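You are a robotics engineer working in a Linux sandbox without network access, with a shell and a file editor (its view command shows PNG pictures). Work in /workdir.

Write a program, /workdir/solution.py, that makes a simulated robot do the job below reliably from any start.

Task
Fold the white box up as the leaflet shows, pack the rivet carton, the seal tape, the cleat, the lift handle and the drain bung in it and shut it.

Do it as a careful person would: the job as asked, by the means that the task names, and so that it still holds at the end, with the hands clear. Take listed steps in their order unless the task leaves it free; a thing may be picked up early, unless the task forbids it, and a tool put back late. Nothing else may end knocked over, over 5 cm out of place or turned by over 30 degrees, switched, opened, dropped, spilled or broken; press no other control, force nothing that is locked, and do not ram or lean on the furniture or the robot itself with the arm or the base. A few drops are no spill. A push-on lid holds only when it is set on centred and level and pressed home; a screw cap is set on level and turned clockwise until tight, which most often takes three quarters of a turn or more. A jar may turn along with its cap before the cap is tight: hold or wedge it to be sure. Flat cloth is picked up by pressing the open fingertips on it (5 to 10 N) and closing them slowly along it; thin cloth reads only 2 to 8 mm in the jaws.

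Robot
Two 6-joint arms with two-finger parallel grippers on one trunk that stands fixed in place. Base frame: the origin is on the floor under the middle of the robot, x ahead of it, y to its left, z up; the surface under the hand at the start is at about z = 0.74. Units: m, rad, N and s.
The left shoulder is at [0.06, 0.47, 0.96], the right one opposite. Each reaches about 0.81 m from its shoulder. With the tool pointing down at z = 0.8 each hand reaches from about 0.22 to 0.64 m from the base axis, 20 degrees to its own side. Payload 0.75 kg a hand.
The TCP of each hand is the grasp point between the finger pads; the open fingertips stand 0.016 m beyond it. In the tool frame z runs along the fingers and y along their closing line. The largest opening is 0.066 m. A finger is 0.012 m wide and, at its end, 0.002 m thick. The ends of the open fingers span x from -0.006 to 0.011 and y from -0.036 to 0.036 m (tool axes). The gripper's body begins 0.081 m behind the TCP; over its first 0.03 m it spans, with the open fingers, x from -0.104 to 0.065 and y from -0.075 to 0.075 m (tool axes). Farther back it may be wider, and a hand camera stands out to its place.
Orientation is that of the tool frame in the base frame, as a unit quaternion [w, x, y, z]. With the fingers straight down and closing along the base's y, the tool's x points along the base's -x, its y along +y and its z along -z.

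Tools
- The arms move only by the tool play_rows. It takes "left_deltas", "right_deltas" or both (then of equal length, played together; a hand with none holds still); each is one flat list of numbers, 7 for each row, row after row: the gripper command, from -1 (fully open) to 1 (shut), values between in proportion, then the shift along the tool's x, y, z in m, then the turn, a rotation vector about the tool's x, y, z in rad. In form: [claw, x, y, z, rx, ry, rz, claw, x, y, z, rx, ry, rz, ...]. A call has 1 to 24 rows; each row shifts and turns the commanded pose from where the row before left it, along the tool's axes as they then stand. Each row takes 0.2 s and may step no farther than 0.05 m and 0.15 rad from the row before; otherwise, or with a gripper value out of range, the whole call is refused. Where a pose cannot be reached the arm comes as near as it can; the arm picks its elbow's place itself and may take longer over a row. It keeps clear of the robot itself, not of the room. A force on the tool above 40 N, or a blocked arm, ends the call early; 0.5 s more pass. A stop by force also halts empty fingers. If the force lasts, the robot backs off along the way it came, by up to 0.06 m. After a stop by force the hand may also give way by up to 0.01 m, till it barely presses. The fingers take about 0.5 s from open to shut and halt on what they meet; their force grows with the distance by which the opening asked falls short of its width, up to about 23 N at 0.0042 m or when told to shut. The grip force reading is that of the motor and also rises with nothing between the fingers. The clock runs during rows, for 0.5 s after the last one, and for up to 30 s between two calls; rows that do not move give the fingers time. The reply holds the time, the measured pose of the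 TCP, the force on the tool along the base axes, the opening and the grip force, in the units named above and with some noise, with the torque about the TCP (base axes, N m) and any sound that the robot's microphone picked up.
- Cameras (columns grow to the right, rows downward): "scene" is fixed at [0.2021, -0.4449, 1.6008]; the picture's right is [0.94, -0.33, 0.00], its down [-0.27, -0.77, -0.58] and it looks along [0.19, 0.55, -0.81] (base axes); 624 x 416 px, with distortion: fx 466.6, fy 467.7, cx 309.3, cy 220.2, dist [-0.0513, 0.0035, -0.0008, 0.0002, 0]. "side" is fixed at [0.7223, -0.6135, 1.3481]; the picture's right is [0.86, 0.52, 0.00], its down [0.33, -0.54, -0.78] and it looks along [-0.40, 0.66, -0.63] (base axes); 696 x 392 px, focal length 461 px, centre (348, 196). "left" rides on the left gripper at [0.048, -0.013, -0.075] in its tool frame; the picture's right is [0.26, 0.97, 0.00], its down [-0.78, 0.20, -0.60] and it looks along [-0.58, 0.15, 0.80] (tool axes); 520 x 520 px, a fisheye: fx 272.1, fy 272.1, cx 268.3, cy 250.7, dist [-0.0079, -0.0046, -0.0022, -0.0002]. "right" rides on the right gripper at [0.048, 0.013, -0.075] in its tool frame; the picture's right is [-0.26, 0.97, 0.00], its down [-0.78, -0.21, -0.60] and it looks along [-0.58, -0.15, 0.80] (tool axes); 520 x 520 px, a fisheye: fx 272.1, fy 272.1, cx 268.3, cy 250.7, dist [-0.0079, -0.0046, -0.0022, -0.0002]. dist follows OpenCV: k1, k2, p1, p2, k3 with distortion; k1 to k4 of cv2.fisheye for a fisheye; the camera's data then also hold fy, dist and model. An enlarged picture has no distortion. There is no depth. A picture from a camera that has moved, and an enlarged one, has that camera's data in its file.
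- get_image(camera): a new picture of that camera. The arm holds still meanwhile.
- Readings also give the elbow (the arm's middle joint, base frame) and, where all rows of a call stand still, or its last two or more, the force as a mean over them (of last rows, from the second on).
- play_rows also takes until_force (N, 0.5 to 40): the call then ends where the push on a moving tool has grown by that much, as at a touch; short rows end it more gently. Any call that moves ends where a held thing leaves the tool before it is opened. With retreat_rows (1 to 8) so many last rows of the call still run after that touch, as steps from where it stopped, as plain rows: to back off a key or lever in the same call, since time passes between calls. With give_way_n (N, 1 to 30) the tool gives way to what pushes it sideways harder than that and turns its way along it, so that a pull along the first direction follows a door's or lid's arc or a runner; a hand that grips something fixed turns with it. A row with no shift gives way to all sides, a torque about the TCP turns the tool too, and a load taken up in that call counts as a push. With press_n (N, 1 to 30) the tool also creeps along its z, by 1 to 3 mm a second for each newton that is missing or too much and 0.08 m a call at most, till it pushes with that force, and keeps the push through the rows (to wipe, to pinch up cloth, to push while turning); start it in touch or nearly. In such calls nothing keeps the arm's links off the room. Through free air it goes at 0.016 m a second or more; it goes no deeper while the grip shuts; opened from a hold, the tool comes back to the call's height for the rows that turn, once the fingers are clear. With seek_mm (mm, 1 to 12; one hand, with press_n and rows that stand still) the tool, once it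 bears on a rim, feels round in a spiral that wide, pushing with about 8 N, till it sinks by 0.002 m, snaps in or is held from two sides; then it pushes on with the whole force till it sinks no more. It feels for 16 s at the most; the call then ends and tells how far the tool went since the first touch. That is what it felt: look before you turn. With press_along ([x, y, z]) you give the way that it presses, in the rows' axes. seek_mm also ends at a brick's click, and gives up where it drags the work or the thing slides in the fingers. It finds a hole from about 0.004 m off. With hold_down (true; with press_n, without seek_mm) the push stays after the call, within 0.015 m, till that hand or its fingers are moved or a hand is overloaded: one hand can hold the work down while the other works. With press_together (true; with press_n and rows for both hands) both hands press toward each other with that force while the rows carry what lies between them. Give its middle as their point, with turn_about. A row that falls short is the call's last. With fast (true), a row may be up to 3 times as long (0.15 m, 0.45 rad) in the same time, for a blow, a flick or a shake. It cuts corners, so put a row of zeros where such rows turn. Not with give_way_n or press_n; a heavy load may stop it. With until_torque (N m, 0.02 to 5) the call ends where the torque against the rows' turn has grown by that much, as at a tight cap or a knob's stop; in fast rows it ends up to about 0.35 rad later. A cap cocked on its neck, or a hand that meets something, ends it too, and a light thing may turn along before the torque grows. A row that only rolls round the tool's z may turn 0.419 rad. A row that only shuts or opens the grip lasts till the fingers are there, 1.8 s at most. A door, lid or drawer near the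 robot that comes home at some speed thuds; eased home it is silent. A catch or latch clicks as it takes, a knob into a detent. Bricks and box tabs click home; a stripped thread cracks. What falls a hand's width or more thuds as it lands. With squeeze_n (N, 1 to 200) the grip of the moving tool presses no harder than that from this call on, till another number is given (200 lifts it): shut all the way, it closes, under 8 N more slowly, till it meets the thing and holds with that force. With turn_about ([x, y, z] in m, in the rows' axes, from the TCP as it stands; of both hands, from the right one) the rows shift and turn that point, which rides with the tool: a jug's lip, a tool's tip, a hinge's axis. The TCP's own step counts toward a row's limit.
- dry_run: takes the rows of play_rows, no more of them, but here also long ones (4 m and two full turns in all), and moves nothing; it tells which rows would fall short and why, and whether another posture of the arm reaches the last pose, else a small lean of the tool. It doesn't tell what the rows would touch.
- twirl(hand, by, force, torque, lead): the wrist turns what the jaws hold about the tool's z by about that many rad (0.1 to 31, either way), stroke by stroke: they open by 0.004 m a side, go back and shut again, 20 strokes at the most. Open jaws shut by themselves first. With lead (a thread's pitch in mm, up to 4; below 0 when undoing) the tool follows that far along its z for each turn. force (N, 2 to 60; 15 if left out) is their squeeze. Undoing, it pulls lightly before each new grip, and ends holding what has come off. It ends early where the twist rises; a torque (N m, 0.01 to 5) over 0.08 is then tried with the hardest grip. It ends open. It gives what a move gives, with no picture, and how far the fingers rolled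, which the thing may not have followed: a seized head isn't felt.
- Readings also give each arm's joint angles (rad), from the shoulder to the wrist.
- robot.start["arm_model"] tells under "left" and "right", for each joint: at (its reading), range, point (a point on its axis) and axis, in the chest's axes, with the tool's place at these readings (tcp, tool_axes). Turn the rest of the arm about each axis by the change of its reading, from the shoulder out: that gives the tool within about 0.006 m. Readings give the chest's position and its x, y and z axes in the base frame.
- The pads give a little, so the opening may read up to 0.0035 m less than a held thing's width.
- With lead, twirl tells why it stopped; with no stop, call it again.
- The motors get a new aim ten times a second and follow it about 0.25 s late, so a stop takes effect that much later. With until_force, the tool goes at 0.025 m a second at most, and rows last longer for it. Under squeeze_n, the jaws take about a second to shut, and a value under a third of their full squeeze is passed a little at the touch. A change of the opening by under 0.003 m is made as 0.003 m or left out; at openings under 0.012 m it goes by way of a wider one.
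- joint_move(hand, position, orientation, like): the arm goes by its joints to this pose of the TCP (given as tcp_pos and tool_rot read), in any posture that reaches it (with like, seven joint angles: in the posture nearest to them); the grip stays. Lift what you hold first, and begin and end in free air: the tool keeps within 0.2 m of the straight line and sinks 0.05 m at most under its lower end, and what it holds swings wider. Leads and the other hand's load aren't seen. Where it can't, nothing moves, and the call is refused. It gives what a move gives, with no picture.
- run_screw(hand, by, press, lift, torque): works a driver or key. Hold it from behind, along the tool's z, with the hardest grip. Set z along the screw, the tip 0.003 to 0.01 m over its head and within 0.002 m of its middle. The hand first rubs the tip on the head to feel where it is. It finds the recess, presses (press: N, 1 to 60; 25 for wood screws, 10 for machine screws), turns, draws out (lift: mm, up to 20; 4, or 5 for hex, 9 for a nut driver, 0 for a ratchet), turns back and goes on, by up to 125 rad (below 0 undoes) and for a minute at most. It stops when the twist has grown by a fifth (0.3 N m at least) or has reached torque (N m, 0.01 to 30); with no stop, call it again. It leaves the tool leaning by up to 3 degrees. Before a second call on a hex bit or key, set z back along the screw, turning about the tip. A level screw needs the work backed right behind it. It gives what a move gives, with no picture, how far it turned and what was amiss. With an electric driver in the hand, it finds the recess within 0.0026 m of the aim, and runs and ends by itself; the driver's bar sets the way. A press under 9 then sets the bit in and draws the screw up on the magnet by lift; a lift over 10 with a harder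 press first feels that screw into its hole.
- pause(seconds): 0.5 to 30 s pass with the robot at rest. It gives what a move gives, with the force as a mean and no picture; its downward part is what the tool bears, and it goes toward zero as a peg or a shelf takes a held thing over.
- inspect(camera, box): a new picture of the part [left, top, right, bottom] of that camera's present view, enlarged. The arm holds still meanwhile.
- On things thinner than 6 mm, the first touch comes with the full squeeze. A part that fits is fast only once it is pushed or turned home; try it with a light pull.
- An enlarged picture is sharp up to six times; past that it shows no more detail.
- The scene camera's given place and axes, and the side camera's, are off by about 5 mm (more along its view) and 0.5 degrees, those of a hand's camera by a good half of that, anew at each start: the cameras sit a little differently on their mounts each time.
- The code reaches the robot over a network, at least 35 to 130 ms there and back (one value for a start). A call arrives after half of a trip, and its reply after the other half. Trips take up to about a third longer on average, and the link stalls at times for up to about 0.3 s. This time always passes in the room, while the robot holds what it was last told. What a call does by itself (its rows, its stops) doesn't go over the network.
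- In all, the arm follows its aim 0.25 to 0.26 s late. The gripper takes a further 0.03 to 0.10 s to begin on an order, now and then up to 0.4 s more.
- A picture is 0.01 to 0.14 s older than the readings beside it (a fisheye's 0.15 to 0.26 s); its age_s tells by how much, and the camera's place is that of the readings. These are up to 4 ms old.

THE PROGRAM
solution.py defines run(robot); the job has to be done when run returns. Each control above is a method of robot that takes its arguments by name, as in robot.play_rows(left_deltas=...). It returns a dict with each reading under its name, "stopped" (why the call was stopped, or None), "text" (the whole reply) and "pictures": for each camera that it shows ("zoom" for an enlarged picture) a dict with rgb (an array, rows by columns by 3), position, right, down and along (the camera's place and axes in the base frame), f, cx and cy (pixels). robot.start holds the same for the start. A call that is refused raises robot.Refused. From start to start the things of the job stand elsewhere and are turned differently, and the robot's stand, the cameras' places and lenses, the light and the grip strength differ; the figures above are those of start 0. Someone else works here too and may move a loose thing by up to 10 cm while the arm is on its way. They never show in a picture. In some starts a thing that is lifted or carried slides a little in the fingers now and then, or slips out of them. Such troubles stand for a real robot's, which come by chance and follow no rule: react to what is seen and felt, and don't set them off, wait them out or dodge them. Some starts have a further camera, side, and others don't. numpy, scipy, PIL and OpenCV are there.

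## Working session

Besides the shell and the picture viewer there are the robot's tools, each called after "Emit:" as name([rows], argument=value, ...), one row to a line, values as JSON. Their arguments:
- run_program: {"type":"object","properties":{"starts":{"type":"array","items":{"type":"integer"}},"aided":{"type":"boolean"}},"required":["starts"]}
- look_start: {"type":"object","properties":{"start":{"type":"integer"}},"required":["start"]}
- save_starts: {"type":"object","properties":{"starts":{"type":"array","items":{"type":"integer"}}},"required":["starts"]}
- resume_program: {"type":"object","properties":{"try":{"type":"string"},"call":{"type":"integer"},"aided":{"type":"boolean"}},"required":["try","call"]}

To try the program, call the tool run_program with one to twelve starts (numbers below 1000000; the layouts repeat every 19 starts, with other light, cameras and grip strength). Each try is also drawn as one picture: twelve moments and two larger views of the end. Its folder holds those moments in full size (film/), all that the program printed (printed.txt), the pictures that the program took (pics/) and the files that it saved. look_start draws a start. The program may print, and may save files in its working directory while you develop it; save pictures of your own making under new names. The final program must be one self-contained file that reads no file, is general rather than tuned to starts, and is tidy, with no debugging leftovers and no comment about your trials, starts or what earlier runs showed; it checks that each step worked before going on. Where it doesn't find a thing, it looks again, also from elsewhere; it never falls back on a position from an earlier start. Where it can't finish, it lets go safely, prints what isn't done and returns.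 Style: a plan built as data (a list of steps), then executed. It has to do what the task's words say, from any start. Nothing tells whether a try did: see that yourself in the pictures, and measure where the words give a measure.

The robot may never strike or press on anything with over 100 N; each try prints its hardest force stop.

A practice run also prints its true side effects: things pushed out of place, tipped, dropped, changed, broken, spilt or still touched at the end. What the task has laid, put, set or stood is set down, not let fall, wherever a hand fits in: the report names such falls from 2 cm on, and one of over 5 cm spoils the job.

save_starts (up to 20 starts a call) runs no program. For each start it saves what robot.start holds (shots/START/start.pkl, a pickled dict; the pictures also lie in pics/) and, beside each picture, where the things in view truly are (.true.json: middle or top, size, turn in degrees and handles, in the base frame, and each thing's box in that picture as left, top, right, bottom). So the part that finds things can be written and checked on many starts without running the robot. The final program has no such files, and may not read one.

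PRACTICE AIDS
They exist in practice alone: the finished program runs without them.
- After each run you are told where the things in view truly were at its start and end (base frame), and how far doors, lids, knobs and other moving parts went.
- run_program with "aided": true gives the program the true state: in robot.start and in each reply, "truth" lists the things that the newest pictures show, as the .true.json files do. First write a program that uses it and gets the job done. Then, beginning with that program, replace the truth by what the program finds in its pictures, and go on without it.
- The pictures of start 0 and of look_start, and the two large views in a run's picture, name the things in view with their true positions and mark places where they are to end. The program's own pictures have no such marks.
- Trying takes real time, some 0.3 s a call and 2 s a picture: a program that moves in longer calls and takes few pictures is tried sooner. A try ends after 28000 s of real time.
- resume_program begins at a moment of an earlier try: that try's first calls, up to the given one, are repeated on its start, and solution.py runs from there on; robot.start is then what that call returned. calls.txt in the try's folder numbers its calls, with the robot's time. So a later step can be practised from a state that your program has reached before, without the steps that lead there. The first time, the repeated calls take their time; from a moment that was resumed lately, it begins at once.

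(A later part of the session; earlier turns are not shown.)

```bash
cd /workdir && cat > /tmp/e.py <<'E'
exec(open('/workdir/dev/ed.py').read())
ed('things','(31, 0), 7','(31, 6), 7','(-67, 0)','(-63, 0)','(68, 0)','(66, 0)','(-23, 33)','(-21, 33)')
ed('job','((68, 0), (-67, 0), (-23, 42))','((66, 0), (-63, 0), (-21, 42))')
put('body','''
def box_balls(box, step=0.03):
    """Points along the panels' rims and over the floor."""
    ts = box.frames()[0]
    flat = [along_edges(np.c_[poly, np.zeros(len(poly))], [(k - 1, k) for k in range(len(poly))], step) for poly in OUTLINES]
    flat[0] = table_grid((0, 0), 0.1, 0.2 / round(0.2 / step), 0).reshape(-1, 3) * [1, 0.75, 0]
    points = np.vstack([p @ t[:3, :3].T + t[:3, 3] for p, t in zip(flat, ts)])
    return np.c_[points, np.zeros(len(points))]
''')
ed('job','''        def merit(p, least):
            cost, balls = 0.012 * np.linalg.norm((p - now) * [1, 1, 0.15]), box_balls(self.box.put(*p), 0.015)
''','''        shape = box_balls(self.box.put(0, 0, 0), 0.015)

        def merit(p, least):
            cost, balls = 0.012 * np.linalg.norm((p - now) * [1, 1, 0.15]), shape.copy()
            balls[:, :2] = shape[:, :2] @ rz(p[2])[:2, :2].T + p[:2]
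''','self.box.yaw])\n\n        shape','self.box.yaw])\n        shape')
E
python3 /tmp/e.py; python3 dev/mk.py all; cat > dev/dryall.sh <<'E'
python3 dev/dry.py 0 1 2 3 4 5 6 7 8 > /tmp/d1 & python3 dev/dry.py 9 10 11 12 13 14 15 16 17 18 > /tmp/d2; wait; cat /tmp/d1 /tmp/d2 | sed -E 's/make_room>//g; s/the other arm/arm/g; s/left/L/g; s/right/R/g; s/:-?[0-9]+>[0-9]@[-0-9,]+//g' | cut -c1-620
E
bash dev/dryall.sh
```

```text
0 1 2 5 7 8 16 r r> r r r r cpu 14
1 2 5 7 8 16 r r r r> r r cpu 12
2 1 2 5 7 8 16 r r r> r r r cpu 14
3 1 2 7 8 13 16 r> r r r r r cpu 11
4 1 2 5 7 8 13 16 r r r> r r r cpu 14
5 1 2 5 7 8 16 r r r r> r r cpu 14
6 1 2 5 7 8 16 r r r r r cpu 13
7 1 2 7 8 13 16 r r r> r r r cpu 11
8 1 [-3 L deck fold_side>slide] [-3 L deck fold_side>slide>lift] 2 5 7 8 16 r r r> r r r cpu 14
9 1 [-5 R joints fold_side>slide] [-5 R joints fold_side>slide>lift] 2:-43>-5@390,260,2['-4 R joints@0', '-2 L deck@0'] [-3 R joints fold_side>raise_side>hold>press>go] [-5 R joints fold_side>raise_side>hold>press] 6 7 8 10 13 16:-25>-9@320,121,2['-8 R joints@0', '-8 R deck@0', '-3 R joints@0'] r r   TROUBLE 191 pack the cleat - no hand can get at the cleat ['pack'] cpu 11
10 1 2 7 8 13 [-3 L deck fold_wing>drag>take] 16 r> r r r l r cpu 11
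11 1 [-3 R joints fold_side>slide>press] [-32 R deck fold_side>slide]   TROUBLE 5 fold the far side up - no room (R deck) ['fold_side', 'make_room', 'slide'] cpu 1
12 1 2 5 7 8 13 16 r r r l r cpu 12
13 1 2 5 7 8 16 r r r> r r r cpu 14
14 1 2 6 8 13 16 l> l l r r r cpu 13
15 1 2 7 8 13 [-3 L deck fold_wing>drag>take] 16 r r r> r r r> l cpu 13
16 1 2 5 7 8 13 16 r> r r r r> r r cpu 15
17 1 2 7 8 13 [-3 L deck fold_wing>drag>take] 16 r r r r r cpu 11
18 1 2 7 8 16 r r r> r r r> r cpu 11
```

```bash
cd /workdir && cat > /tmp/e.py <<'E'
exec(open('/workdir/dev/ed.py').read())
put('moves','''
def bearing(hand, p):
    """The heading (degrees) from a shoulder to a point."""
    return np.degrees(np.arctan2(*(p[:2] - shoulder(hand)[:2])[::-1]))


def look_down(hand, p, tilt):
    """A place to look down on the table at p from."""
    z = lean(tilt, bearing(hand, p))
    return Goal([*p[:2], TABLE] - 0.15 * z, aim(z, x=level(bearing(hand, p) + 180)), OPEN)


def pad(box, hand, u, v, tilt, skew):
    """A light pin that leans away from the hand's shoulder."""
    heading = bearing(hand, box.t @ [u / 1000, v / 1000, 0, 1]) - np.degrees(box.yaw) + skew
    return pin(box, u, v, tilt, heading, 6.5, 30)


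def slot_reach(box, hand, thing):
    return {hand: at(box, (*thing.slot * 1000, 6), lean(25 * (hand == "right"), 90), 270, thing.grip[2] * 1000 + 20)}
''')
ed('job','''        pads = rig.roomiest({"left": [pin(box, u, v, 20, heading, 7) for box in way]}
                            for v in (150, 40) for u in (0, 50) for heading in (-70, -110))
        pads |= rig.roomiest({"right": [pin(box, u, v, tilt, heading, 6, 36) for box in way]} for v in (-155, -100)
                             for tilt in (20, 30, 38, 44) for u in (0, -60, 70) for heading in (70, 45, 100, 125))''',
'''        pads = {h: rig.roomiest({h: [pad(box, h, u, v, tilt, skew) for box in way]} for v in vs for skew in (0, -20, 20)
                                for tilt in (20, 32, 44) for u in (0, -60, 70))[h]
                for h, vs in zip(HANDS, ((150, 40), (-155, -100)))}''',
'''        def paths(box):
            return [{"right": at(box, (*place, 6), lean(26, 90), 270, 30)} for place in ((66, 0), (-63, 0), (-21, 42))]

        self.make_room(paths)
''','''        self.make_room(lambda box: [slot_reach(box, "right", thing) for thing in self.things.values()])
''','''        rig, thing = self.rig, self.things[name]
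''','''        rig, thing = self.rig, self.things[name]
        rig.ground.mark(self.loose_things())
        self.make_room(lambda box: [rig.roomiest(slot_reach(box, h, thing) for h in HANDS)])
''')
E
python3 /tmp/e.py; python3 dev/mk.py all;  (python3 dev/dry.py 9 14 4 & python3 dev/dry.py 11 15 8; wait) | sed -E 's/make_room>//g; s/the other arm/arm/g; s/left/L/g; s/right/R/g; s/:-?[0-9]+>[0-9]@[-0-9,]+//g' | cut -c1-620
```

```text
11 1 2 5 7 8 16:-65>-4@400,81,-13['1 R joints@0', '13 R joints@0', '11 R joints@0', '-3 R joints@0', '-2 R joints@0'] l> r r> r r l l cpu 13
9 1 2:-43>-5@390,260,2['-4 R joints@0', '-2 L deck@0'] [-3 R joints fold_side>raise_side>hold>press>go] [-5 R joints fold_side>raise_side>hold>press] 6 7 8 10 13 16:-22>-10@315,114,6['0 R joints@0', '12 R things@0', '-10 R deck@0', '-9 R joints@0', '2 R joints@0'] r r 19 l> l l> l r> [-7 R joints pack>shift>shift] [jump R pack>shift>shift] [jump R pack>shift>shift] l cpu 14
15 1 2 7 8 13 [-3 L deck fold_wing>drag>take] 16 r r r> r r l cpu 11
14 1 2 6 8 13 16 l> l l r r r cpu 11
4 1 2 5 7 8 13 16 r r r> r r r cpu 13
8 1 2 5 7 8 16 r r r> r r r cpu 14
```

Emit:
run_program(starts=[0,3,13,14], aided=true)

```text
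start 0: the program ran to its end; ended at 426 s after 246 calls; force stops 0; side effects: kit box inner is still touched; picture: runs/052_start0/film.png
truly, at the start (base frame, m): white box middle [0.323, 0.141, 0.741], turned -16.0 degrees; rivet carton middle [0.587, -0.137, 0.75], turned -1.0 degrees; white box inside top [0.323, 0.143, 0.743], turned -16.0 degrees; seal tape middle [0.674, -0.138, 0.749], turned 147.0 degrees; cleat middle [0.443, -0.148, 0.749], turned -155.0 degrees; lift handle middle [0.492, -0.263, 0.75], turned 152.0 degrees; drain bung middle [0.324, -0.156, 0.75], turned 24.0 degrees; white box front wall middle [0.295, 0.044, 0.741], turned to -0.0 degrees (shut 90.0, open 0.0); lamp rocker middle [0.37, -0.33, 0.759], turned -87.0 degrees; white box right side middle [0.444, 0.106, 0.741], turned to 0.0 degrees (shut 90.0, open 0.0); white box back wall middle [0.351, 0.238, 0.741], turned to -0.0 degrees (shut 90.0, open 0.0); white box wall top middle [0.287, 0.017, 0.741], turned to -0.0 degrees (shut 90.0, open 0.0); white box right front ear middle [0.415, 0.007, 0.741], turned to -0.0 degrees (shut 90.0, open 0.0); white box left side middle [0.202, 0.177, 0.741], turned to 0.0 degrees (shut 90.0, open 0.0); white box inner wall middle [0.279, -0.009, 0.741], turned to -0.0 degrees (shut 90.0, open 0.0); white box right back ear middle [0.472, 0.202, 0.741], turned to 0.0 degrees (shut 90.0, open 0.0)
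truly, at the end (base frame, m): white box middle [0.408, 0.214, 0.742], turned -5.0 degrees; rivet carton middle [0.587, -0.137, 0.75], turned -1.0 degrees; white box inside top [0.408, 0.216, 0.743], turned -5.0 degrees; seal tape middle [0.674, -0.138, 0.749], turned 147.0 degrees; cleat middle [0.443, -0.148, 0.749], turned -155.0 degrees; lift handle middle [0.492, -0.263, 0.75], turned 152.0 degrees; drain bung middle [0.324, -0.156, 0.75], turned 24.0 degrees; white box right front ear middle [0.475, 0.133, 0.769], turned to 85.8 degrees (shut 90.0, open 0.0); white box inner wall middle [0.394, 0.058, 0.741], turned to 0.3 degrees (shut 90.0, open 0.0); white box wall top middle [0.397, 0.086, 0.742], turned to 0.4 degrees (shut 90.0, open 0.0); white box front wall middle [0.399, 0.113, 0.742], turned to -0.9 degrees (shut 90.0, open 0.0); white box left front ear middle [0.29, 0.123, 0.766], turned to -12.8 degrees (shut 90.0, open 0.0); white box right side middle [0.511, 0.205, 0.766], turned to 85.2 degrees (shut 90.0, open 0.0); white box left side middle [0.305, 0.223, 0.766], turned to 86.6 degrees (shut 90.0, open 0.0); white box right back ear middle [0.49, 0.283, 0.768], turned to 84.9 degrees (shut 90.0, open 0.0); white box back wall middle [0.417, 0.315, 0.742], turned to 0.1 degrees (shut 90.0, open 0.0)
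truly, parts that move: white box front wall turns from 90 (shut) to 0 (open) degrees: -0 at the start, -1.4 to 0.4 on the way, -0.9 at the end; white box right side turns from 90 (shut) to 0 (open) degrees: 0 at the start, 0 to 144.7 on the way, 85.2 at the end; white box back wall turns from 90 (shut) to 0 (open) degrees: -0 at the start, -0.7 to 0.3 on the way, 0.1 at the end; white box wall top turns from 90 (shut) to 0 (open) degrees: -0 at the start, -0.1 to 0.6 on the way, 0.4 at the end; white box right front ear turns from 90 (shut) to 0 (open) degrees: -0 at the start, -18.7 to 153.7 on the way, 85.8 at the end; white box left side turns from 90 (shut) to 0 (open) degrees: 0 at the start, 0 to 149.9 on the way, 86.6 at the end; white box inner wall turns from 90 (shut) to 0 (open) degrees: -0 at the start, -0 to 0.8 on the way, 0.3 at the end; white box right back ear turns from 90 (shut) to 0 (open) degrees: 0 at the start, -19 to 151.8 on the way, 84.9 at the end

start 3: the program ran to its end; ended at 338 s after 203 calls; force stops 0; side effects: kit box inner is still touched; picture: runs/052_start3/film.png
truly, at the start (base frame, m): white box middle [0.336, 0.142, 0.741], turned 24.0 degrees; rivet carton middle [0.4, -0.235, 0.75], turned 0.0 degrees; white box inside top [0.336, 0.144, 0.743], turned 24.0 degrees; seal tape middle [0.334, -0.148, 0.749], turned 163.0 degrees; cleat middle [0.498, -0.054, 0.749], turned -15.0 degrees; lift handle middle [0.548, -0.193, 0.75], turned 118.0 degrees; drain bung middle [0.45, -0.172, 0.75], turned -18.0 degrees; white box right side middle [0.451, 0.194, 0.741], turned to 0.0 degrees (shut 90.0, open 0.0); lamp rocker middle [0.32, -0.28, 0.759], turned -87.0 degrees; white box front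 wall middle [0.378, 0.05, 0.741], turned to -0.0 degrees (shut 90.0, open 0.0); white box right front ear middle [0.493, 0.101, 0.741], turned to -0.0 degrees (shut 90.0, open 0.0); voltmeter middle [0.405, -0.295, 0.754], turned -86.0 degrees; white box back wall middle [0.295, 0.235, 0.741], turned to -0.0 degrees (shut 90.0, open 0.0); white box wall top middle [0.389, 0.025, 0.741], turned to -0.0 degrees (shut 90.0, open 0.0); white box right back ear middle [0.41, 0.286, 0.741], turned to 0.0 degrees (shut 90.0, open 0.0); white box inner wall middle [0.401, 0.0, 0.741], turned to -0.0 degrees (shut 90.0, open 0.0)
truly, at the end (base frame, m): white box middle [0.413, 0.21, 0.742], turned -3.0 degrees; rivet carton middle [0.4, -0.235, 0.75], turned 0.0 degrees; white box inside top [0.413, 0.211, 0.743], turned -3.0 degrees; seal tape middle [0.334, -0.148, 0.749], turned 163.0 degrees; cleat middle [0.498, -0.054, 0.749], turned -15.0 degrees; lift handle middle [0.548, -0.193, 0.75], turned 118.0 degrees; drain bung middle [0.45, -0.172, 0.75], turned -18.0 degrees; white box left back ear middle [0.342, 0.289, 0.767], turned to 85.8 degrees (shut 90.0, open 0.0); white box inner wall middle [0.405, 0.053, 0.741], turned to 0.1 degrees (shut 90.0, open 0.0); white box wall top middle [0.406, 0.081, 0.742], turned to 0.2 degrees (shut 90.0, open 0.0); white box left lid wing middle [0.308, 0.416, 0.742], turned to 0.4 degrees (shut 90.0, open 0.0); white box front wall middle [0.407, 0.109, 0.742], turned to -0.4 degrees (shut 90.0, open 0.0); white box left front ear middle [0.294, 0.116, 0.766], turned to -22.5 degrees (shut 90.0, open 0.0); white box back wall middle [0.418, 0.311, 0.742], turned to -0.0 degrees (shut 90.0, open 0.0); white box left side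 middle [0.31, 0.215, 0.766], turned to 87.8 degrees (shut 90.0, open 0.0); white box lid middle [0.423, 0.407, 0.742], turned to 0.1 degrees (shut 90.0, open 0.0)
truly, parts that move: white box right side turns from 90 (shut) to 0 (open) degrees: 0 at the start, 0 to 147.9 on the way, 86 at the end; white box front wall turns from 90 (shut) to 0 (open) degrees: -0 at the start, -3.6 to -0 on the way, -0.4 at the end; white box right front ear turns from 90 (shut) to 0 (open) degrees: -0 at the start, -27 to -0 on the way, -9.6 at the end; white box back wall turns from 90 (shut) to 0 (open) degrees: -0 at the start, -1 to 0.5 on the way, -0 at the end; white box wall top turns from 90 (shut) to 0 (open) degrees: -0 at the start, -0.1 to 1.2 on the way, 0.2 at the end; white box right back ear turns from 90 (shut) to 0 (open) degrees: 0 at the start, -27.3 to 0 on the way, -9.8 at the end; white box inner wall turns from 90 (shut) to 0 (open) degrees: -0 at the start, -0 to 2.3 on the way, 0.1 at the end; white box lid flap turns from 90 (shut) to 0 (open) degrees: 0 at the start, 0 to 0 on the way, 0 at the end

start 13: the program ran to its end; ended at 332 s after 200 calls; force stops 0; side effects: kit box inner is still touched; picture: runs/052_start13/film.png
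truly, at the start (base frame, m): white box middle [0.35, 0.149, 0.741], turned -11.0 degrees; rivet carton middle [0.335, -0.312, 0.75], turned -141.0 degrees; white box inside top [0.35, 0.15, 0.743], turned -11.0 degrees; seal tape middle [0.479, -0.23, 0.749], turned 99.0 degrees; cleat middle [0.541, -0.03, 0.749], turned -68.0 degrees; lift handle middle [0.427, -0.1, 0.75], turned 81.0 degrees; drain bung middle [0.326, -0.186, 0.75], turned -30.0 degrees; white box front wall middle [0.331, 0.049, 0.741], turned to -0.0 degrees (shut 90.0, open 0.0); white box wall top middle [0.326, 0.022, 0.741], turned to -0.0 degrees (shut 90.0, open 0.0); lamp rocker middle [0.32, -0.38, 0.759], turned -87.0 degrees; voltmeter middle [0.405, -0.395, 0.754], turned -86.0 degrees; white box inner wall middle [0.321, -0.005, 0.741], turned to -0.0 degrees (shut 90.0, open 0.0); cube relay middle [0.48, -0.405, 0.758], turned -85.0 degrees; white box right front ear middle [0.454, 0.025, 0.741], turned to -0.0 degrees (shut 90.0, open 0.0); white box right side middle [0.474, 0.125, 0.741], turned to 0.0 degrees (shut 90.0, open 0.0); lamp rocker middle [0.32, -0.436, 0.759], turned -94.0 degrees
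truly, at the end (base frame, m): white box middle [0.437, 0.2, 0.742], turned -11.0 degrees; rivet carton middle [0.335, -0.312, 0.75], turned -141.0 degrees; white box inside top [0.437, 0.202, 0.743], turned -11.0 degrees; seal tape middle [0.479, -0.23, 0.749], turned 99.0 degrees; cleat middle [0.541, -0.03, 0.749], turned -68.0 degrees; lift handle middle [0.427, -0.1, 0.75], turned 81.0 degrees; drain bung middle [0.326, -0.186, 0.75], turned -30.0 degrees; white box left back ear middle [0.377, 0.289, 0.768], turned to 86.0 degrees (shut 90.0, open 0.0); white box inner wall middle [0.406, 0.047, 0.741], turned to 0.0 degrees (shut 90.0, open 0.0); white box right front ear middle [0.52, 0.079, 0.766], turned to -1.3 degrees (shut 90.0, open 0.0); white box wall top middle [0.411, 0.074, 0.742], turned to -0.0 degrees (shut 90.0, open 0.0); white box left lid wing middle [0.363, 0.419, 0.742], turned to 0.0 degrees (shut 90.0, open 0.0); white box front wall middle [0.417, 0.101, 0.742], turned to -0.0 degrees (shut 90.0, open 0.0); white box back wall middle [0.457, 0.3, 0.742], turned to 0.0 degrees (shut 90.0, open 0.0); white box left side middle [0.336, 0.22, 0.766], turned to 86.6 degrees (shut 90.0, open 0.0); white box lid middle [0.475, 0.394, 0.742], turned to -0.0 degrees (shut 90.0, open 0.0)
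truly, parts that move: white box front wall turns from 90 (shut) to 0 (open) degrees: -0 at the start, -2.7 to 0.1 on the way, -0 at the end; white box wall top turns from 90 (shut) to 0 (open) degrees: -0 at the start, -0.1 to 0.7 on the way, -0 at the end; white box inner wall turns from 90 (shut) to 0 (open) degrees: -0 at the start, -0 to 1.4 on the way, 0 at the end; white box right front ear turns from 90 (shut) to 0 (open) degrees: -0 at the start, -15 to -0 on the way, -1.3 at the end; white box right side turns from 90 (shut) to 0 (open) degrees: 0 at the start, 0 to 143.3 on the way, 83.6 at the end; white box left lid wing turns from 90 (shut) to 0 (open) degrees: 0 at the start, 0 to 0 on the way, 0 at the end; white box back wall turns from 90 (shut) to 0 (open) degrees: -0 at the start, -0.5 to 0.5 on the way, 0 at the end; white box lid turns from 90 (shut) to 0 (open) degrees: 0 at the start, 0 to 0 on the way, -0 at the end

start 14: the program ran to its end; ended at 305 s after 175 calls; force stops 0; side effects: kit box inner is still touched; picture: runs/052_start14/film.png
truly, at the start (base frame, m): white box middle [0.423, 0.274, 0.741], turned -19.0 degrees; rivet carton middle [0.64, 0.089, 0.75], turned 65.0 degrees; white box inside top [0.423, 0.276, 0.743], turned -19.0 degrees; seal tape middle [0.5, 0.009, 0.749], turned 42.0 degrees; cleat middle [0.401, -0.061, 0.749], turned -170.0 degrees; lift handle middle [0.431, -0.177, 0.75], turned 175.0 degrees; drain bung middle [0.538, -0.121, 0.75], turned -26.0 degrees; white box inner wall middle [0.373, 0.126, 0.741], turned to -0.0 degrees (shut 90.0, open 0.0); white box wall top middle [0.382, 0.152, 0.741], turned to -0.0 degrees (shut 90.0, open 0.0); white box front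 wall middle [0.391, 0.178, 0.741], turned to -0.0 degrees (shut 90.0, open 0.0); white box left front ear middle [0.271, 0.217, 0.741], turned to -0.0 degrees (shut 90.0, open 0.0); white box left side middle [0.303, 0.315, 0.741], turned to 0.0 degrees (shut 90.0, open 0.0); white box right front ear middle [0.51, 0.137, 0.741], turned to -0.0 degrees (shut 90.0, open 0.0); white box right side middle [0.542, 0.234, 0.741], turned to 0.0 degrees (shut 90.0, open 0.0); lamp rocker middle [0.42, -0.23, 0.759], turned -87.0 degrees; white box back wall middle [0.455, 0.37, 0.741], turned to -0.0 degrees (shut 90.0, open 0.0)
truly, at the end (base frame, m): white box middle [0.386, 0.212, 0.742], turned 1.0 degrees; rivet carton middle [0.64, 0.089, 0.75], turned 65.0 degrees; white box inside top [0.386, 0.214, 0.743], turned 1.0 degrees; seal tape middle [0.5, 0.009, 0.749], turned 42.0 degrees; cleat middle [0.401, -0.061, 0.749], turned -170.0 degrees; lift handle middle [0.431, -0.177, 0.75], turned 175.0 degrees; drain bung middle [0.538, -0.121, 0.75], turned -26.0 degrees; white box left back ear middle [0.309, 0.285, 0.767], turned to 86.1 degrees (shut 90.0, open 0.0); white box inner wall middle [0.39, 0.055, 0.741], turned to 0.0 degrees (shut 90.0, open 0.0); white box wall top middle [0.389, 0.083, 0.741], turned to 0.0 degrees (shut 90.0, open 0.0); white box front wall middle [0.389, 0.111, 0.742], turned to -0.1 degrees (shut 90.0, open 0.0); white box left lid wing middle [0.265, 0.409, 0.742], turned to 0.1 degrees (shut 90.0, open 0.0); white box left front ear middle [0.275, 0.109, 0.766], turned to -22.5 degrees (shut 90.0, open 0.0); white box back wall middle [0.383, 0.313, 0.742], turned to 0.0 degrees (shut 90.0, open 0.0); white box left side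 middle [0.284, 0.209, 0.766], turned to 88.0 degrees (shut 90.0, open 0.0); white box lid middle [0.381, 0.409, 0.742], turned to 0.0 degrees (shut 90.0, open 0.0)
truly, parts that move: white box inner wall turns from 90 (shut) to 0 (open) degrees: -0 at the start, -0 to 0.8 on the way, 0 at the end; white box wall top turns from 90 (shut) to 0 (open) degrees: -0 at the start, -0 to 0.4 on the way, 0 at the end; white box front wall turns from 90 (shut) to 0 (open) degrees: -0 at the start, -0.8 to -0 on the way, -0.1 at the end; white box left front ear turns from 90 (shut) to 0 (open) degrees: -0 at the start, -49.9 to 0.4 on the way, -22.5 at the end; white box left side turns from 90 (shut) to 0 (open) degrees: 0 at the start, 0 to 154.8 on the way, 88 at the end; white box right front ear turns from 90 (shut) to 0 (open) degrees: -0 at the start, -17.4 to -0 on the way, -3.8 at the end; white box right side turns from 90 (shut) to 0 (open) degrees: 0 at the start, -0.1 to 144.1 on the way, 84.2 at the end; white box back wall turns from 90 (shut) to 0 (open) degrees: -0 at the start, -0.9 to -0 on the way, 0 at the end
```

```bash
cd /workdir; grep -v ' over ' runs/052_start3/out.txt | cut -c1-150 | sed 's/^ *//'; for s in 0 13 14; do echo "--- $s"; grep -B1 TROUBLE runs/052_start$s/out.txt | grep -v '^--' | cut -c1-150 | sed 's/^ *//'; done
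```

```text
?? call 26 (-1, 'right joints', 19) survey>tour
thing 40 rivet carton 0.78 off[0 0]0 tilt 0
thing 40 seal tape 0.90 off[ 1 -1]-9 tilt 0
thing 40 cleat 0.81 off[ 0 -1]-0 tilt 0
thing 40 lift handle 0.80 off[ 1 -1]-1 tilt 0
thing 40 drain bung 0.76 off[0 0]-1 tilt 11
== snap 40 find the blank and the things t=76.0
place -24 > 5 [295. 173.  17.] ['16 left joints@1', '7 left joints@0']
seen 53 876/926 off[ 1 -2]-0
seen 65 843/892 off[ 1 -2]0
seen 75 859/922 off[ 1 -2]0
seen 87 846/888 off[ 1 -2]-0
seen 92 712/764 off[ 1 -2]-0
97 pinch | l [ 124.8 -128.9    0.5] e[2.8 1.6 0.5] F[ 4.6 -6.8  0.2] g34.3
!! call 98 ['stopped in row 13 (left hand): the held thing left the tool; the commanded pose is now the measured one'] stopped in row 13 (left hand)
seen 106 712/757 far~17 off[ 2 -2]-0 far=18
pic 119 off[0 0]1 far=148 fbe=-27 ffe=-27
seen 124 550/679 far~85 ffe~-10 fbe~-10 off[ 1 -2]-0 far=86 fbe=-10 ffe=-10
== snap 124 fold the far side up t=207.5
place -50 > 2 [405. 220.   0.] ['5 right joints@0', '4 left deck@0']
seen 134 1010/1108 off[ 1 -1]-0
seen 139 897/967 off[ 1 -1]-0
143 pinch | l [-125.3 -130.1    0.8] e[-3.3  0.4  0.8] F[-5.4  6.6 10. ] g35.1
seen 150 949/1048 near~21 off[ 1 -1]0 near=22
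pic 162 off[2 1]0 nbe=-50 near=155 nfe=-50
seen 167 969/1101 near~88 nfe~-23 nbe~-23 off[ 2 -2]-0 nbe=-23 near=89 nfe=-22
== snap 167 fold the near side up t=277.2
seen 182 808/923 nbe~1 off[ 1 -2]0 nbe=86(1)
TROUBLE 182 fold the near back ear in - the ear does not stay in ['fold_ear']
pic 183 off[ 1 -2]0
seen 195 1309/1628 nbe~1 off[ 2 -1]0 nbe=86(1)
TROUBLE 202 fold the near back ear in - the fingers missed the board ['fold_ear', 'take']
pic 203 off[1 1]0
== snap 203 end t=338.1
--- 0
seen 174 710/868 nbe~7 off[ 1 -2]-0 nbe=87(7)
TROUBLE 174 fold the near back ear in - the ear does not stay in ['fold_ear']
seen 225 555/819 ffe~-1 off[ 1 -2]-0 ffe=86(-1)
TROUBLE 225 fold the far front ear in - the ear does not stay in ['fold_ear']
seen 238 1108/1476 ffe~-1 off[ 2 -3]-0 ffe=86(-1)
TROUBLE 245 fold the far front ear in - the fingers missed the board ['fold_ear', 'take']
--- 13
seen 178 710/869 nbe~2 off[0 1]0 nbe=86(2)
TROUBLE 178 fold the near back ear in - the ear does not stay in ['fold_ear']
seen 191 1283/1593 nbe~3 off[1 1]0 nbe=86(3)
TROUBLE 199 fold the near back ear in - the fingers missed the board ['fold_ear', 'take']
--- 14
seen 156 956/1090 nbe~1 off[-8 -3]-0 nbe=86(1)
TROUBLE 156 fold the near back ear in - the ear does not stay in ['fold_ear']
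seen 169 1444/1774 nbe~1 off[-7 -3]-1 nbe=86(1)
TROUBLE 174 fold the near back ear in - the fingers missed the board ['fold_ear', 'take']
```

```bash
cd /workdir && cat >> dev/vt.py <<'E'
def watch_at(run,n):
    j,log=load(run); k,loose=log[n]['watch']; es=[log[i] for i in range(n-k+1,n+1)]
    b=Box(0,0,0); b.t,b.angles=es[0]['box'][0].copy(),es[0]['box'][1].copy()
    return b,[view_of(run,e) for e in es],loose,es
def crop(v,im,p,r):
    u=v.project(p); k=int(v.f[0]*r/np.linalg.norm(p-v.t[:3,3])); return cv2.getRectSubPix(im,(2*k,2*k),tuple(map(float,u)))
E
cat > /tmp/v.py <<'E'
exec(open('/workdir/dev/vt.py').read())
b,V,loose,es=watch_at('052_start3',182); locate(b,V,.012,{})
name='near back ear'; pick=np.flatnonzero(CARRIED[EDGE_PANEL,INDEX[name]])
for a in (-20,0,2,20,60,84,86,88,110):
    print(a,[(lambda p,_,n,free:(int(free.sum()),round(float(v.support(p[free],n[free],.003).sum()),1)))(*v.rims(b.copy({name:a}),pick)) for v in V])
sheet([crop(v,draw(v,b.copy({name:1})),b.t[:3]@[-.09,.08,.03,1],.09) for v in V],420)
E
python3 /tmp/v.py
```

```text
-20 [(36, 3.5), (0, 0.0), (36, 0.0)]
0 [(0, 0.0), (0, 0.0), (36, 6.6)]
2 [(36, 10.7), (0, 0.0), (36, 7.5)]
20 [(36, 2.1), (0, 0.0), (0, 0.0)]
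60 [(36, 0.0), (0, 0.0), (36, 0.0)]
84 [(36, 0.0), (0, 0.0), (36, 0.0)]
86 [(36, 0.0), (0, 0.0), (36, 0.0)]
88 [(36, 0.0), (0, 0.0), (36, 0.0)]
110 [(36, 0.0), (0, 0.0), (36, 0.0)]
```

View /workdir/pics/a.png

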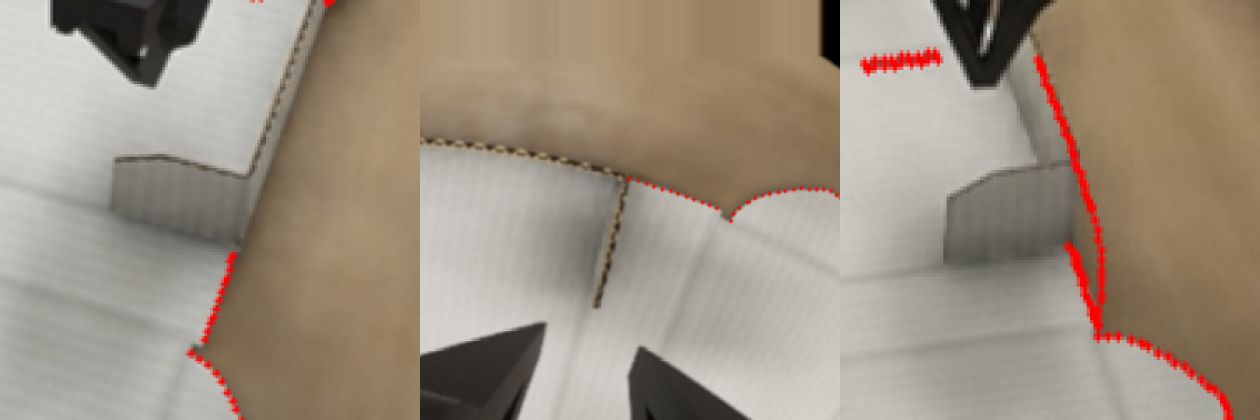

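```bash
cd /workdir && cat > /tmp/e.py <<'E'
exec(open('/workdir/dev/ed.py').read())
put('vision','''
    def seen_edges(self, eye, pick=slice(None)):
        """Points on the cut edges, their outward normals, the normals of their panels and whether the eye sees them."""
        ts, panel = self.frames()[0], EDGE_PANEL[pick]
        r = ts[panel, :3, :3]
        p, free = np.einsum("nij,nj->ni", r, EDGE_AT[pick]) + ts[panel, :3, 3], np.ones(len(panel), bool)
        for k, t in enumerate(ts):
            a, e = (p - t[:3, 3]) @ t[:3, :3], (eye - t[:3, 3]) @ t[:3, :3]
            i = np.flatnonzero((a[:, 2] * e[2] < 0) & (panel != k) & free)
            if len(i):
                hit = a[i] + (e - a[i]) * (a[i, 2] / (a[i, 2] - e[2]))[:, None]
                free[i[in_polygon(hit, OUTLINES[k])]] = False
        return p, np.einsum("nij,nj->ni", r, EDGE_OUT[pick]), r[:, :, 2], free

    def rims(self, box, pick=slice(None)):
        """The rims of the faces turned to the camera: points, pixels, outward pixel normals, whether in sight."""
        p, out, face, free = box.seen_edges(self.t[:3, 3], pick)
        slant = self.facing(p, face)
        p = p + face * (np.sign(slant) * BOARD / 2)[:, None]
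        u = self.project(p)
        t = self.project(p + 1e-4 * np.cross(face, out)) - u
        n = np.column_stack([t[:, 1], -t[:, 0]]) / np.maximum(np.linalg.norm(t, axis=1), 1e-9)[:, None]
        n *= np.sign(((self.project(p + 1e-4 * out) - u) * n).sum(1))[:, None]
        return p, u, n, free & (np.abs(slant) > 0.1)

    def facing(self, p, normal):
        """The cosines between normals and the way to the camera; zero where the picture does not show the point."""
        ray = self.t[:3, 3] - p
        shown = (ray @ self.t[:3, 2] < -0.02) & (sample(self.hidden, self.project(p), 1.0) < 0.01)
        return shown * (ray * normal).sum(1) / np.linalg.norm(ray, axis=1)

    def evidence(self, box, pick):
        """How much speaks for these edges: steps from white to brown at the rims, dark lines where a cut faces the camera."""
        p, _, n, free = self.rims(box, pick)
        steps = self.support(p[free], n[free], 0.003).sum()
        p, out, _, free = box.seen_edges(self.t[:3, 3], pick)
        reach = 1.5 + 0.002 * self.f[0] / np.linalg.norm(p - self.t[:3, 3], axis=1)
        lines = np.maximum(1 - sample(self.to_line, self.project(p)) / reach, 0) - 0.3
        return steps + lines[free & (self.facing(p, out) > 0.4)].sum()
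''')
ed('vision','''    def support(self''','''    @functools.cached_property
    def to_line(self):
        """How far each pixel is from a thin dark line."""
        dip = cv2.morphologyEx(self.blue, cv2.MORPH_BLACKHAT, np.ones((11, 11)))
        return cv2.distanceTransform(np.uint8((dip < 0.07) | (self.hidden > 0)), cv2.DIST_L2, 3)

    def support(self''','''        rims = [v.rims(box.copy({name: angle}), pick) for v in views]
        seen = sum(v.support(p[free], n[free], 0.003).sum() for v, (p, _, n, free) in zip(views, rims))
        return seen - 2 * abs(angle - prior) / (high - low)''','''        return sum(v.evidence(box.copy({name: angle}), pick) for v in views) - 4 * min(abs(angle - prior) / 30, 1)''')
E
python3 /tmp/e.py; cat > dev/rewatch.py <<'E'
exec(open('/workdir/dev/vt.py').read())
import sys
for run in sys.argv[1:]:
    j,log=load(run); out=[]
    for n,e in log.items():
        if 'watch' in e and e['watch'][1]:
            b,V,loose,es=watch_at(run,n); tb,seen=true_box(es,b); m,s=locate(b,V,.025,loose)
            out+=[f'{short(k)}{b[k]:.0f}'+(f'/{tb[k]:.0f}@{n}' if abs(tb[k]-b[k])>3 else '') for k in loose if k in seen]
    print(run,*out)
E
python3 dev/rewatch.py 052_start3 052_start0 052_start13 052_start14; grep -h -E "over|pic .*(far|near)=1[0-9][0-9]" runs/052_start{0,13,14}/out.txt | cut -c1-100 | awk '/pic/{print p; print} {p=$0}'
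```

```text
116 over | l [ 49.3 -12.8  17.6] e[13.5 -2.8 11.5] F[ 3.7  1.4 16.9] g60.3
    pic 117 off[1 1]1 far=145 fbe=-19 ffe=-19
158 over | l [-40.8 -11.6  17.6] e[-4.  -1.6  6.6] F[-11.7   5.1  19.4] g61.8
    pic 159 off[ 4 -3]-1 nbe=-34 near=150 nfe=-33
113 over | l [ 49.7 -10.1  18.2] e[14.  -0.1 12. ] F[ 3.8  1.6 14.6] g60.7
    pic 114 off[1 1]0 far=143 fbe=-15 ffe=-15
155 over | l [-41.2 -12.5  17.4] e[-4.4 -2.5  6.4] F[-11.8   4.6  20.5] g61.1
    pic 156 off[3 3]-0 nbe=-34 near=150 nfe=-34
90 over | l [ 49.5 -10.1  17.7] e[13.8 -0.1 11.6] F[ 2.5  1.7 17.5] g60.3
    pic 91 off[-7 -2]0 far=144 fbe=-18 ffe=-17
136 over | l [-40.8 -11.8  16.4] e[-4.6 -1.8  7.8] F[-10.2   7.8  24.1] g60.6
    pic 137 off[-6 -2]-0 nbe=-50 near=155 nfe=-50Traceback (most recent call last):
  File "/workdir/dev/rewatch.py", line 7, in <module>
    b,V,loose,es=watch_at(run,n); tb,seen=true_box(es,b); m,s=locate(b,V,.025,loose)
                                                              ~~~~~~^^^^^^^^^^^^^^^^
  File "<string>", line 593, in locate
  File "<string>", line 433, in seek_place
  File "<string>", line 373, in rims
AttributeError: 'View' object has no attribute 'facing'
```

```bash
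cd /workdir && python3 - <<'E'
s=open('dev/ed.py').read()
s=s.replace("    for blk in re.split","    last=None\n    for blk in re.split").replace("if m: s=s[:m.start()]+blk+s[m.end():]","if m: s=s[:m.start()]+blk+s[m.end():]; last=m.start()+len(blk)\n        elif last: blk=('\\n\\n' if ind else '\\n\\n\\n')+blk; s=s[:last]+blk+s[last:]; last+=len(blk)")
open('dev/ed.py','w').write(s)
exec(s)
v=open('dev/vision.py').read(); i=v.index('    def facing'); tail=v[i:]; v=v[:i].rstrip('\n')+'\n'
v=v.replace("        return p, u, n, free & (np.abs(slant) > 0.1)\n","        return p, u, n, free & (np.abs(slant) > 0.1)\n\n"+tail); open('dev/vision.py','w').write(v)
ed('moves','out, up = polar(36, angle)','out, up = polar(38 + 2 * s, angle)')
ed('job','''            show("over", "left")
            if self.local("left")[2] > 19:''','''            u, _, z = self.local("left")
            if np.degrees(np.arctan2(z - 3.3, abs(u) - 68.5)) < 147:''')
E
python3 dev/rewatch.py 052_start3 052_start0 052_start13 052_start14; grep snap runs/052_start{0,14}/out.txt | cut -c1-80
```

```text
052_start3 far17 far85 ffe-10 fbe-10 near21 near88 nfe-23 nbe-23 nbe84 nbe3/86@195
052_start0 far16 far84 ffe-5 fbe-6 near21 near86 nfe-13 nbe-13 nbe89 nbe87 fbe85 ffe84 ffe-1/86@238
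052_start13 far19 far83 ffe-0 fbe-2 near20 near85 nfe-13 nbe-14 nbe85 nbe2/86@191
052_start14 far21 far84 ffe-5 fbe-5 near21 near88 nfe-22 nbe-23 nbe83/86@156 nbe86
runs/052_start0/out.txt:== snap 40 find the blank and the things t=76.9
runs/052_start0/out.txt:== snap 122 fold the far side up t=203.0
runs/052_start0/out.txt:== snap 164 fold the near side up t=273.3
runs/052_start0/out.txt:== snap 187 fold the near back ear in t=312.1
runs/052_start0/out.txt:== snap 201 fold the far back ear in t=340.7
runs/052_start0/out.txt:== snap 246 end t=425.7
runs/052_start14/out.txt:== snap 39 find the blank and the things t=74.7
runs/052_start14/out.txt:== snap 96 fold the far side up t=174.0
runs/052_start14/out.txt:== snap 142 fold the near side up t=245.6
runs/052_start14/out.txt:== snap 175 end t=305.1
```

```bash
cd /workdir && python3 - <<'E'
exec(open('dev/ed.py').read())
put('vision','''
    def evidence(self, box, pick):
        """How much speaks for these edges: steps from white to brown at the rims, dark lines where a cut faces the camera."""
        p, out, _, free = box.seen_edges(self.t[:3, 3], pick)
        rim, _, n, shown = self.rims(box, pick)
        steps = self.support(rim, n, 0.003)[shown & ((out[:, 2] > -0.7) | (p[:, 2] > TABLE + 0.012))]
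        reach = 1.5 + 0.002 * self.f[0] / np.linalg.norm(p - self.t[:3, 3], axis=1)
        lines = np.maximum(1 - sample(self.to_line, self.project(p)) / reach, 0) - 0.3
        return steps.sum() + lines[free & (self.facing(p, out) > 0.4)].sum()
''')
E
python3 dev/rewatch.py 052_start3 052_start0 052_start13; python3 dev/mk.py all 052_start0 201
```

```text
052_start3 far17 far85 ffe-10 fbe-10 near21 near88 nfe-23 nbe-23 nbe84 nbe3/86@195
052_start0 far16 far84 ffe-5 fbe-6 near21 near86 nfe-13 nbe-13 nbe89 nbe87 fbe85 ffe84 ffe86
052_start13 far19 far83 ffe-0 fbe-2 near20 near85 nfe-13 nbe-14 nbe85 nbe86
```

Emit:
resume_program(try="052_start0", call=201, aided=true)

```text
start 0: the program ran to its end; ended at 511 s after 89 calls; force stops 0; side effects: kit box is still touched; picture: runs/053_start0/film.png
truly, at the start (base frame, m): white box middle [0.323, 0.141, 0.741], turned -16.0 degrees; rivet carton middle [0.587, -0.137, 0.75], turned -1.0 degrees; white box inside top [0.323, 0.143, 0.743], turned -16.0 degrees; seal tape middle [0.674, -0.138, 0.749], turned 147.0 degrees; cleat middle [0.443, -0.148, 0.749], turned -155.0 degrees; lift handle middle [0.492, -0.263, 0.75], turned 152.0 degrees; drain bung middle [0.324, -0.156, 0.75], turned 24.0 degrees; white box front wall middle [0.295, 0.044, 0.741], turned to -0.0 degrees (shut 90.0, open 0.0); lamp rocker middle [0.37, -0.33, 0.759], turned -87.0 degrees; white box right side middle [0.444, 0.106, 0.741], turned to 0.0 degrees (shut 90.0, open 0.0); white box back wall middle [0.351, 0.238, 0.741], turned to -0.0 degrees (shut 90.0, open 0.0); white box wall top middle [0.287, 0.017, 0.741], turned to -0.0 degrees (shut 90.0, open 0.0); white box right front ear middle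 [0.415, 0.007, 0.741], turned to -0.0 degrees (shut 90.0, open 0.0); white box left side middle [0.202, 0.177, 0.741], turned to 0.0 degrees (shut 90.0, open 0.0); white box inner wall middle [0.279, -0.009, 0.741], turned to -0.0 degrees (shut 90.0, open 0.0); white box right back ear middle [0.472, 0.202, 0.741], turned to 0.0 degrees (shut 90.0, open 0.0)
truly, at the end (base frame, m): white box middle [0.419, 0.202, 0.741], turned -10.0 degrees; rivet carton middle [0.587, -0.137, 0.75], turned -1.0 degrees; white box inside top [0.419, 0.204, 0.743], turned -10.0 degrees; seal tape middle [0.674, -0.138, 0.749], turned 147.0 degrees; cleat middle [0.443, -0.148, 0.749], turned -155.0 degrees; lift handle middle [0.492, -0.263, 0.75], turned 152.0 degrees; drain bung middle [0.324, -0.156, 0.75], turned 24.0 degrees; white box back wall middle [0.436, 0.302, 0.742], turned to 0.1 degrees (shut 90.0, open 0.0); white box wall top middle [0.397, 0.075, 0.742], turned to 1.0 degrees (shut 90.0, open 0.0); white box inner wall middle [0.392, 0.048, 0.744], turned to 1.2 degrees (shut 90.0, open 0.0); white box front wall middle [0.402, 0.102, 0.742], turned to 0.9 degrees (shut 90.0, open 0.0); white box right back ear middle [0.507, 0.264, 0.768], turned to 84.6 degrees (shut 90.0, open 0.0); white box left back ear middle [0.357, 0.297, 0.767], turned to 69.4 degrees (shut 90.0, open 0.0); white box right front ear middle [0.479, 0.115, 0.768], turned to 85.5 degrees (shut 90.0, open 0.0); white box left front ear middle [0.333, 0.14, 0.768], turned to 85.4 degrees (shut 90.0, open 0.0); white box right side middle [0.521, 0.185, 0.766], turned to 85.2 degrees (shut 90.0, open 0.0)
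truly, parts that move: white box front wall turns from 90 (shut) to 0 (open) degrees: -0 at the start, -3.5 to 2.2 on the way, 0.9 at the end; white box right side turns from 90 (shut) to 0 (open) degrees: 0 at the start, 0 to 144.7 on the way, 85.2 at the end; white box back wall turns from 90 (shut) to 0 (open) degrees: -0 at the start, -1.6 to 0.3 on the way, 0.1 at the end; white box wall top turns from 90 (shut) to 0 (open) degrees: -0 at the start, -1.2 to 1.1 on the way, 1 at the end; white box right front ear turns from 90 (shut) to 0 (open) degrees: -0 at the start, -18.7 to 153.7 on the way, 85.5 at the end; white box left side turns from 90 (shut) to 0 (open) degrees: 0 at the start, 0 to 149.9 on the way, 86.6 at the end; white box inner wall turns from 90 (shut) to 0 (open) degrees: -0 at the start, -1 to 1.2 on the way, 1.2 at the end; white box right back ear turns from 90 (shut) to 0 (open) degrees: 0 at the start, -19 to 151.8 on the way, 84.6 at the end
```

```bash
cd /workdir && cat > dev/p.sh <<'E'
# p.sh DIR [from-call] : compact log
awk -v f=${2:-0} '{n=0; for(i=1;i<=NF&&!n;i++) if($i ~ /^[0-9]+$/) n=$i; if($1=="place"||$1=="plan") n=last; last=n; if(n>=f) print}' runs/$1*/out.txt | sed -E 's/^ *//; s/ +/ /g; s/\[ /[/g; s/== snap/==/; s/\[.stopped in row ([0-9]+) \((l|r)[a-z]* hand\): the held thing left.*/LEFT \2\1/; s/ t=[0-9.]+$//; s/\(the readings.*//' | cut -c1-${W:-170}
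E
ls -d runs/* | tail -1; bash dev/p.sh 053
```

```text
runs/053_start0
place -8 > 6 [405. 220. -4.] ['6 left joints@0']
seen 210 834/1045 off[1 -3]-1 far=85 fbe=85 nbe=87 near=87 nfe=-13
seen 223 531/746 ffe~84 off[1 -3]0 ffe=86
== 223 fold the far front ear in
seen 238 551/758 nfe~84 off[1 -2]-0 nfe=86
== 238 fold the near front ear in
place 0 > 6 [405. 201. -9.] ['12 right joints@0', '7 right joints@2']
seen 247 749/1027 off[1 -2]-0
seen 261 453/622 front~-4 off[2 -1]-0 front=0 nbe=78(88) top=0(5)
TROUBLE 261 raise the front wall - the finger is not under the front wall ['raise_front']
pic 262 off[2 -1]-0
seen 274 1028/1496 front~-0 off[2 -1]-0 front=0 nbe=69(87)
seen 289 470/624 front~-3 off[2 -1]-0 front=1 nbe=69(87) top=1(5)
TROUBLE 289 raise the front wall - the finger is not under the front wall ['raise_front']
pic 290 off[2 -1]-0
== 290 end
```

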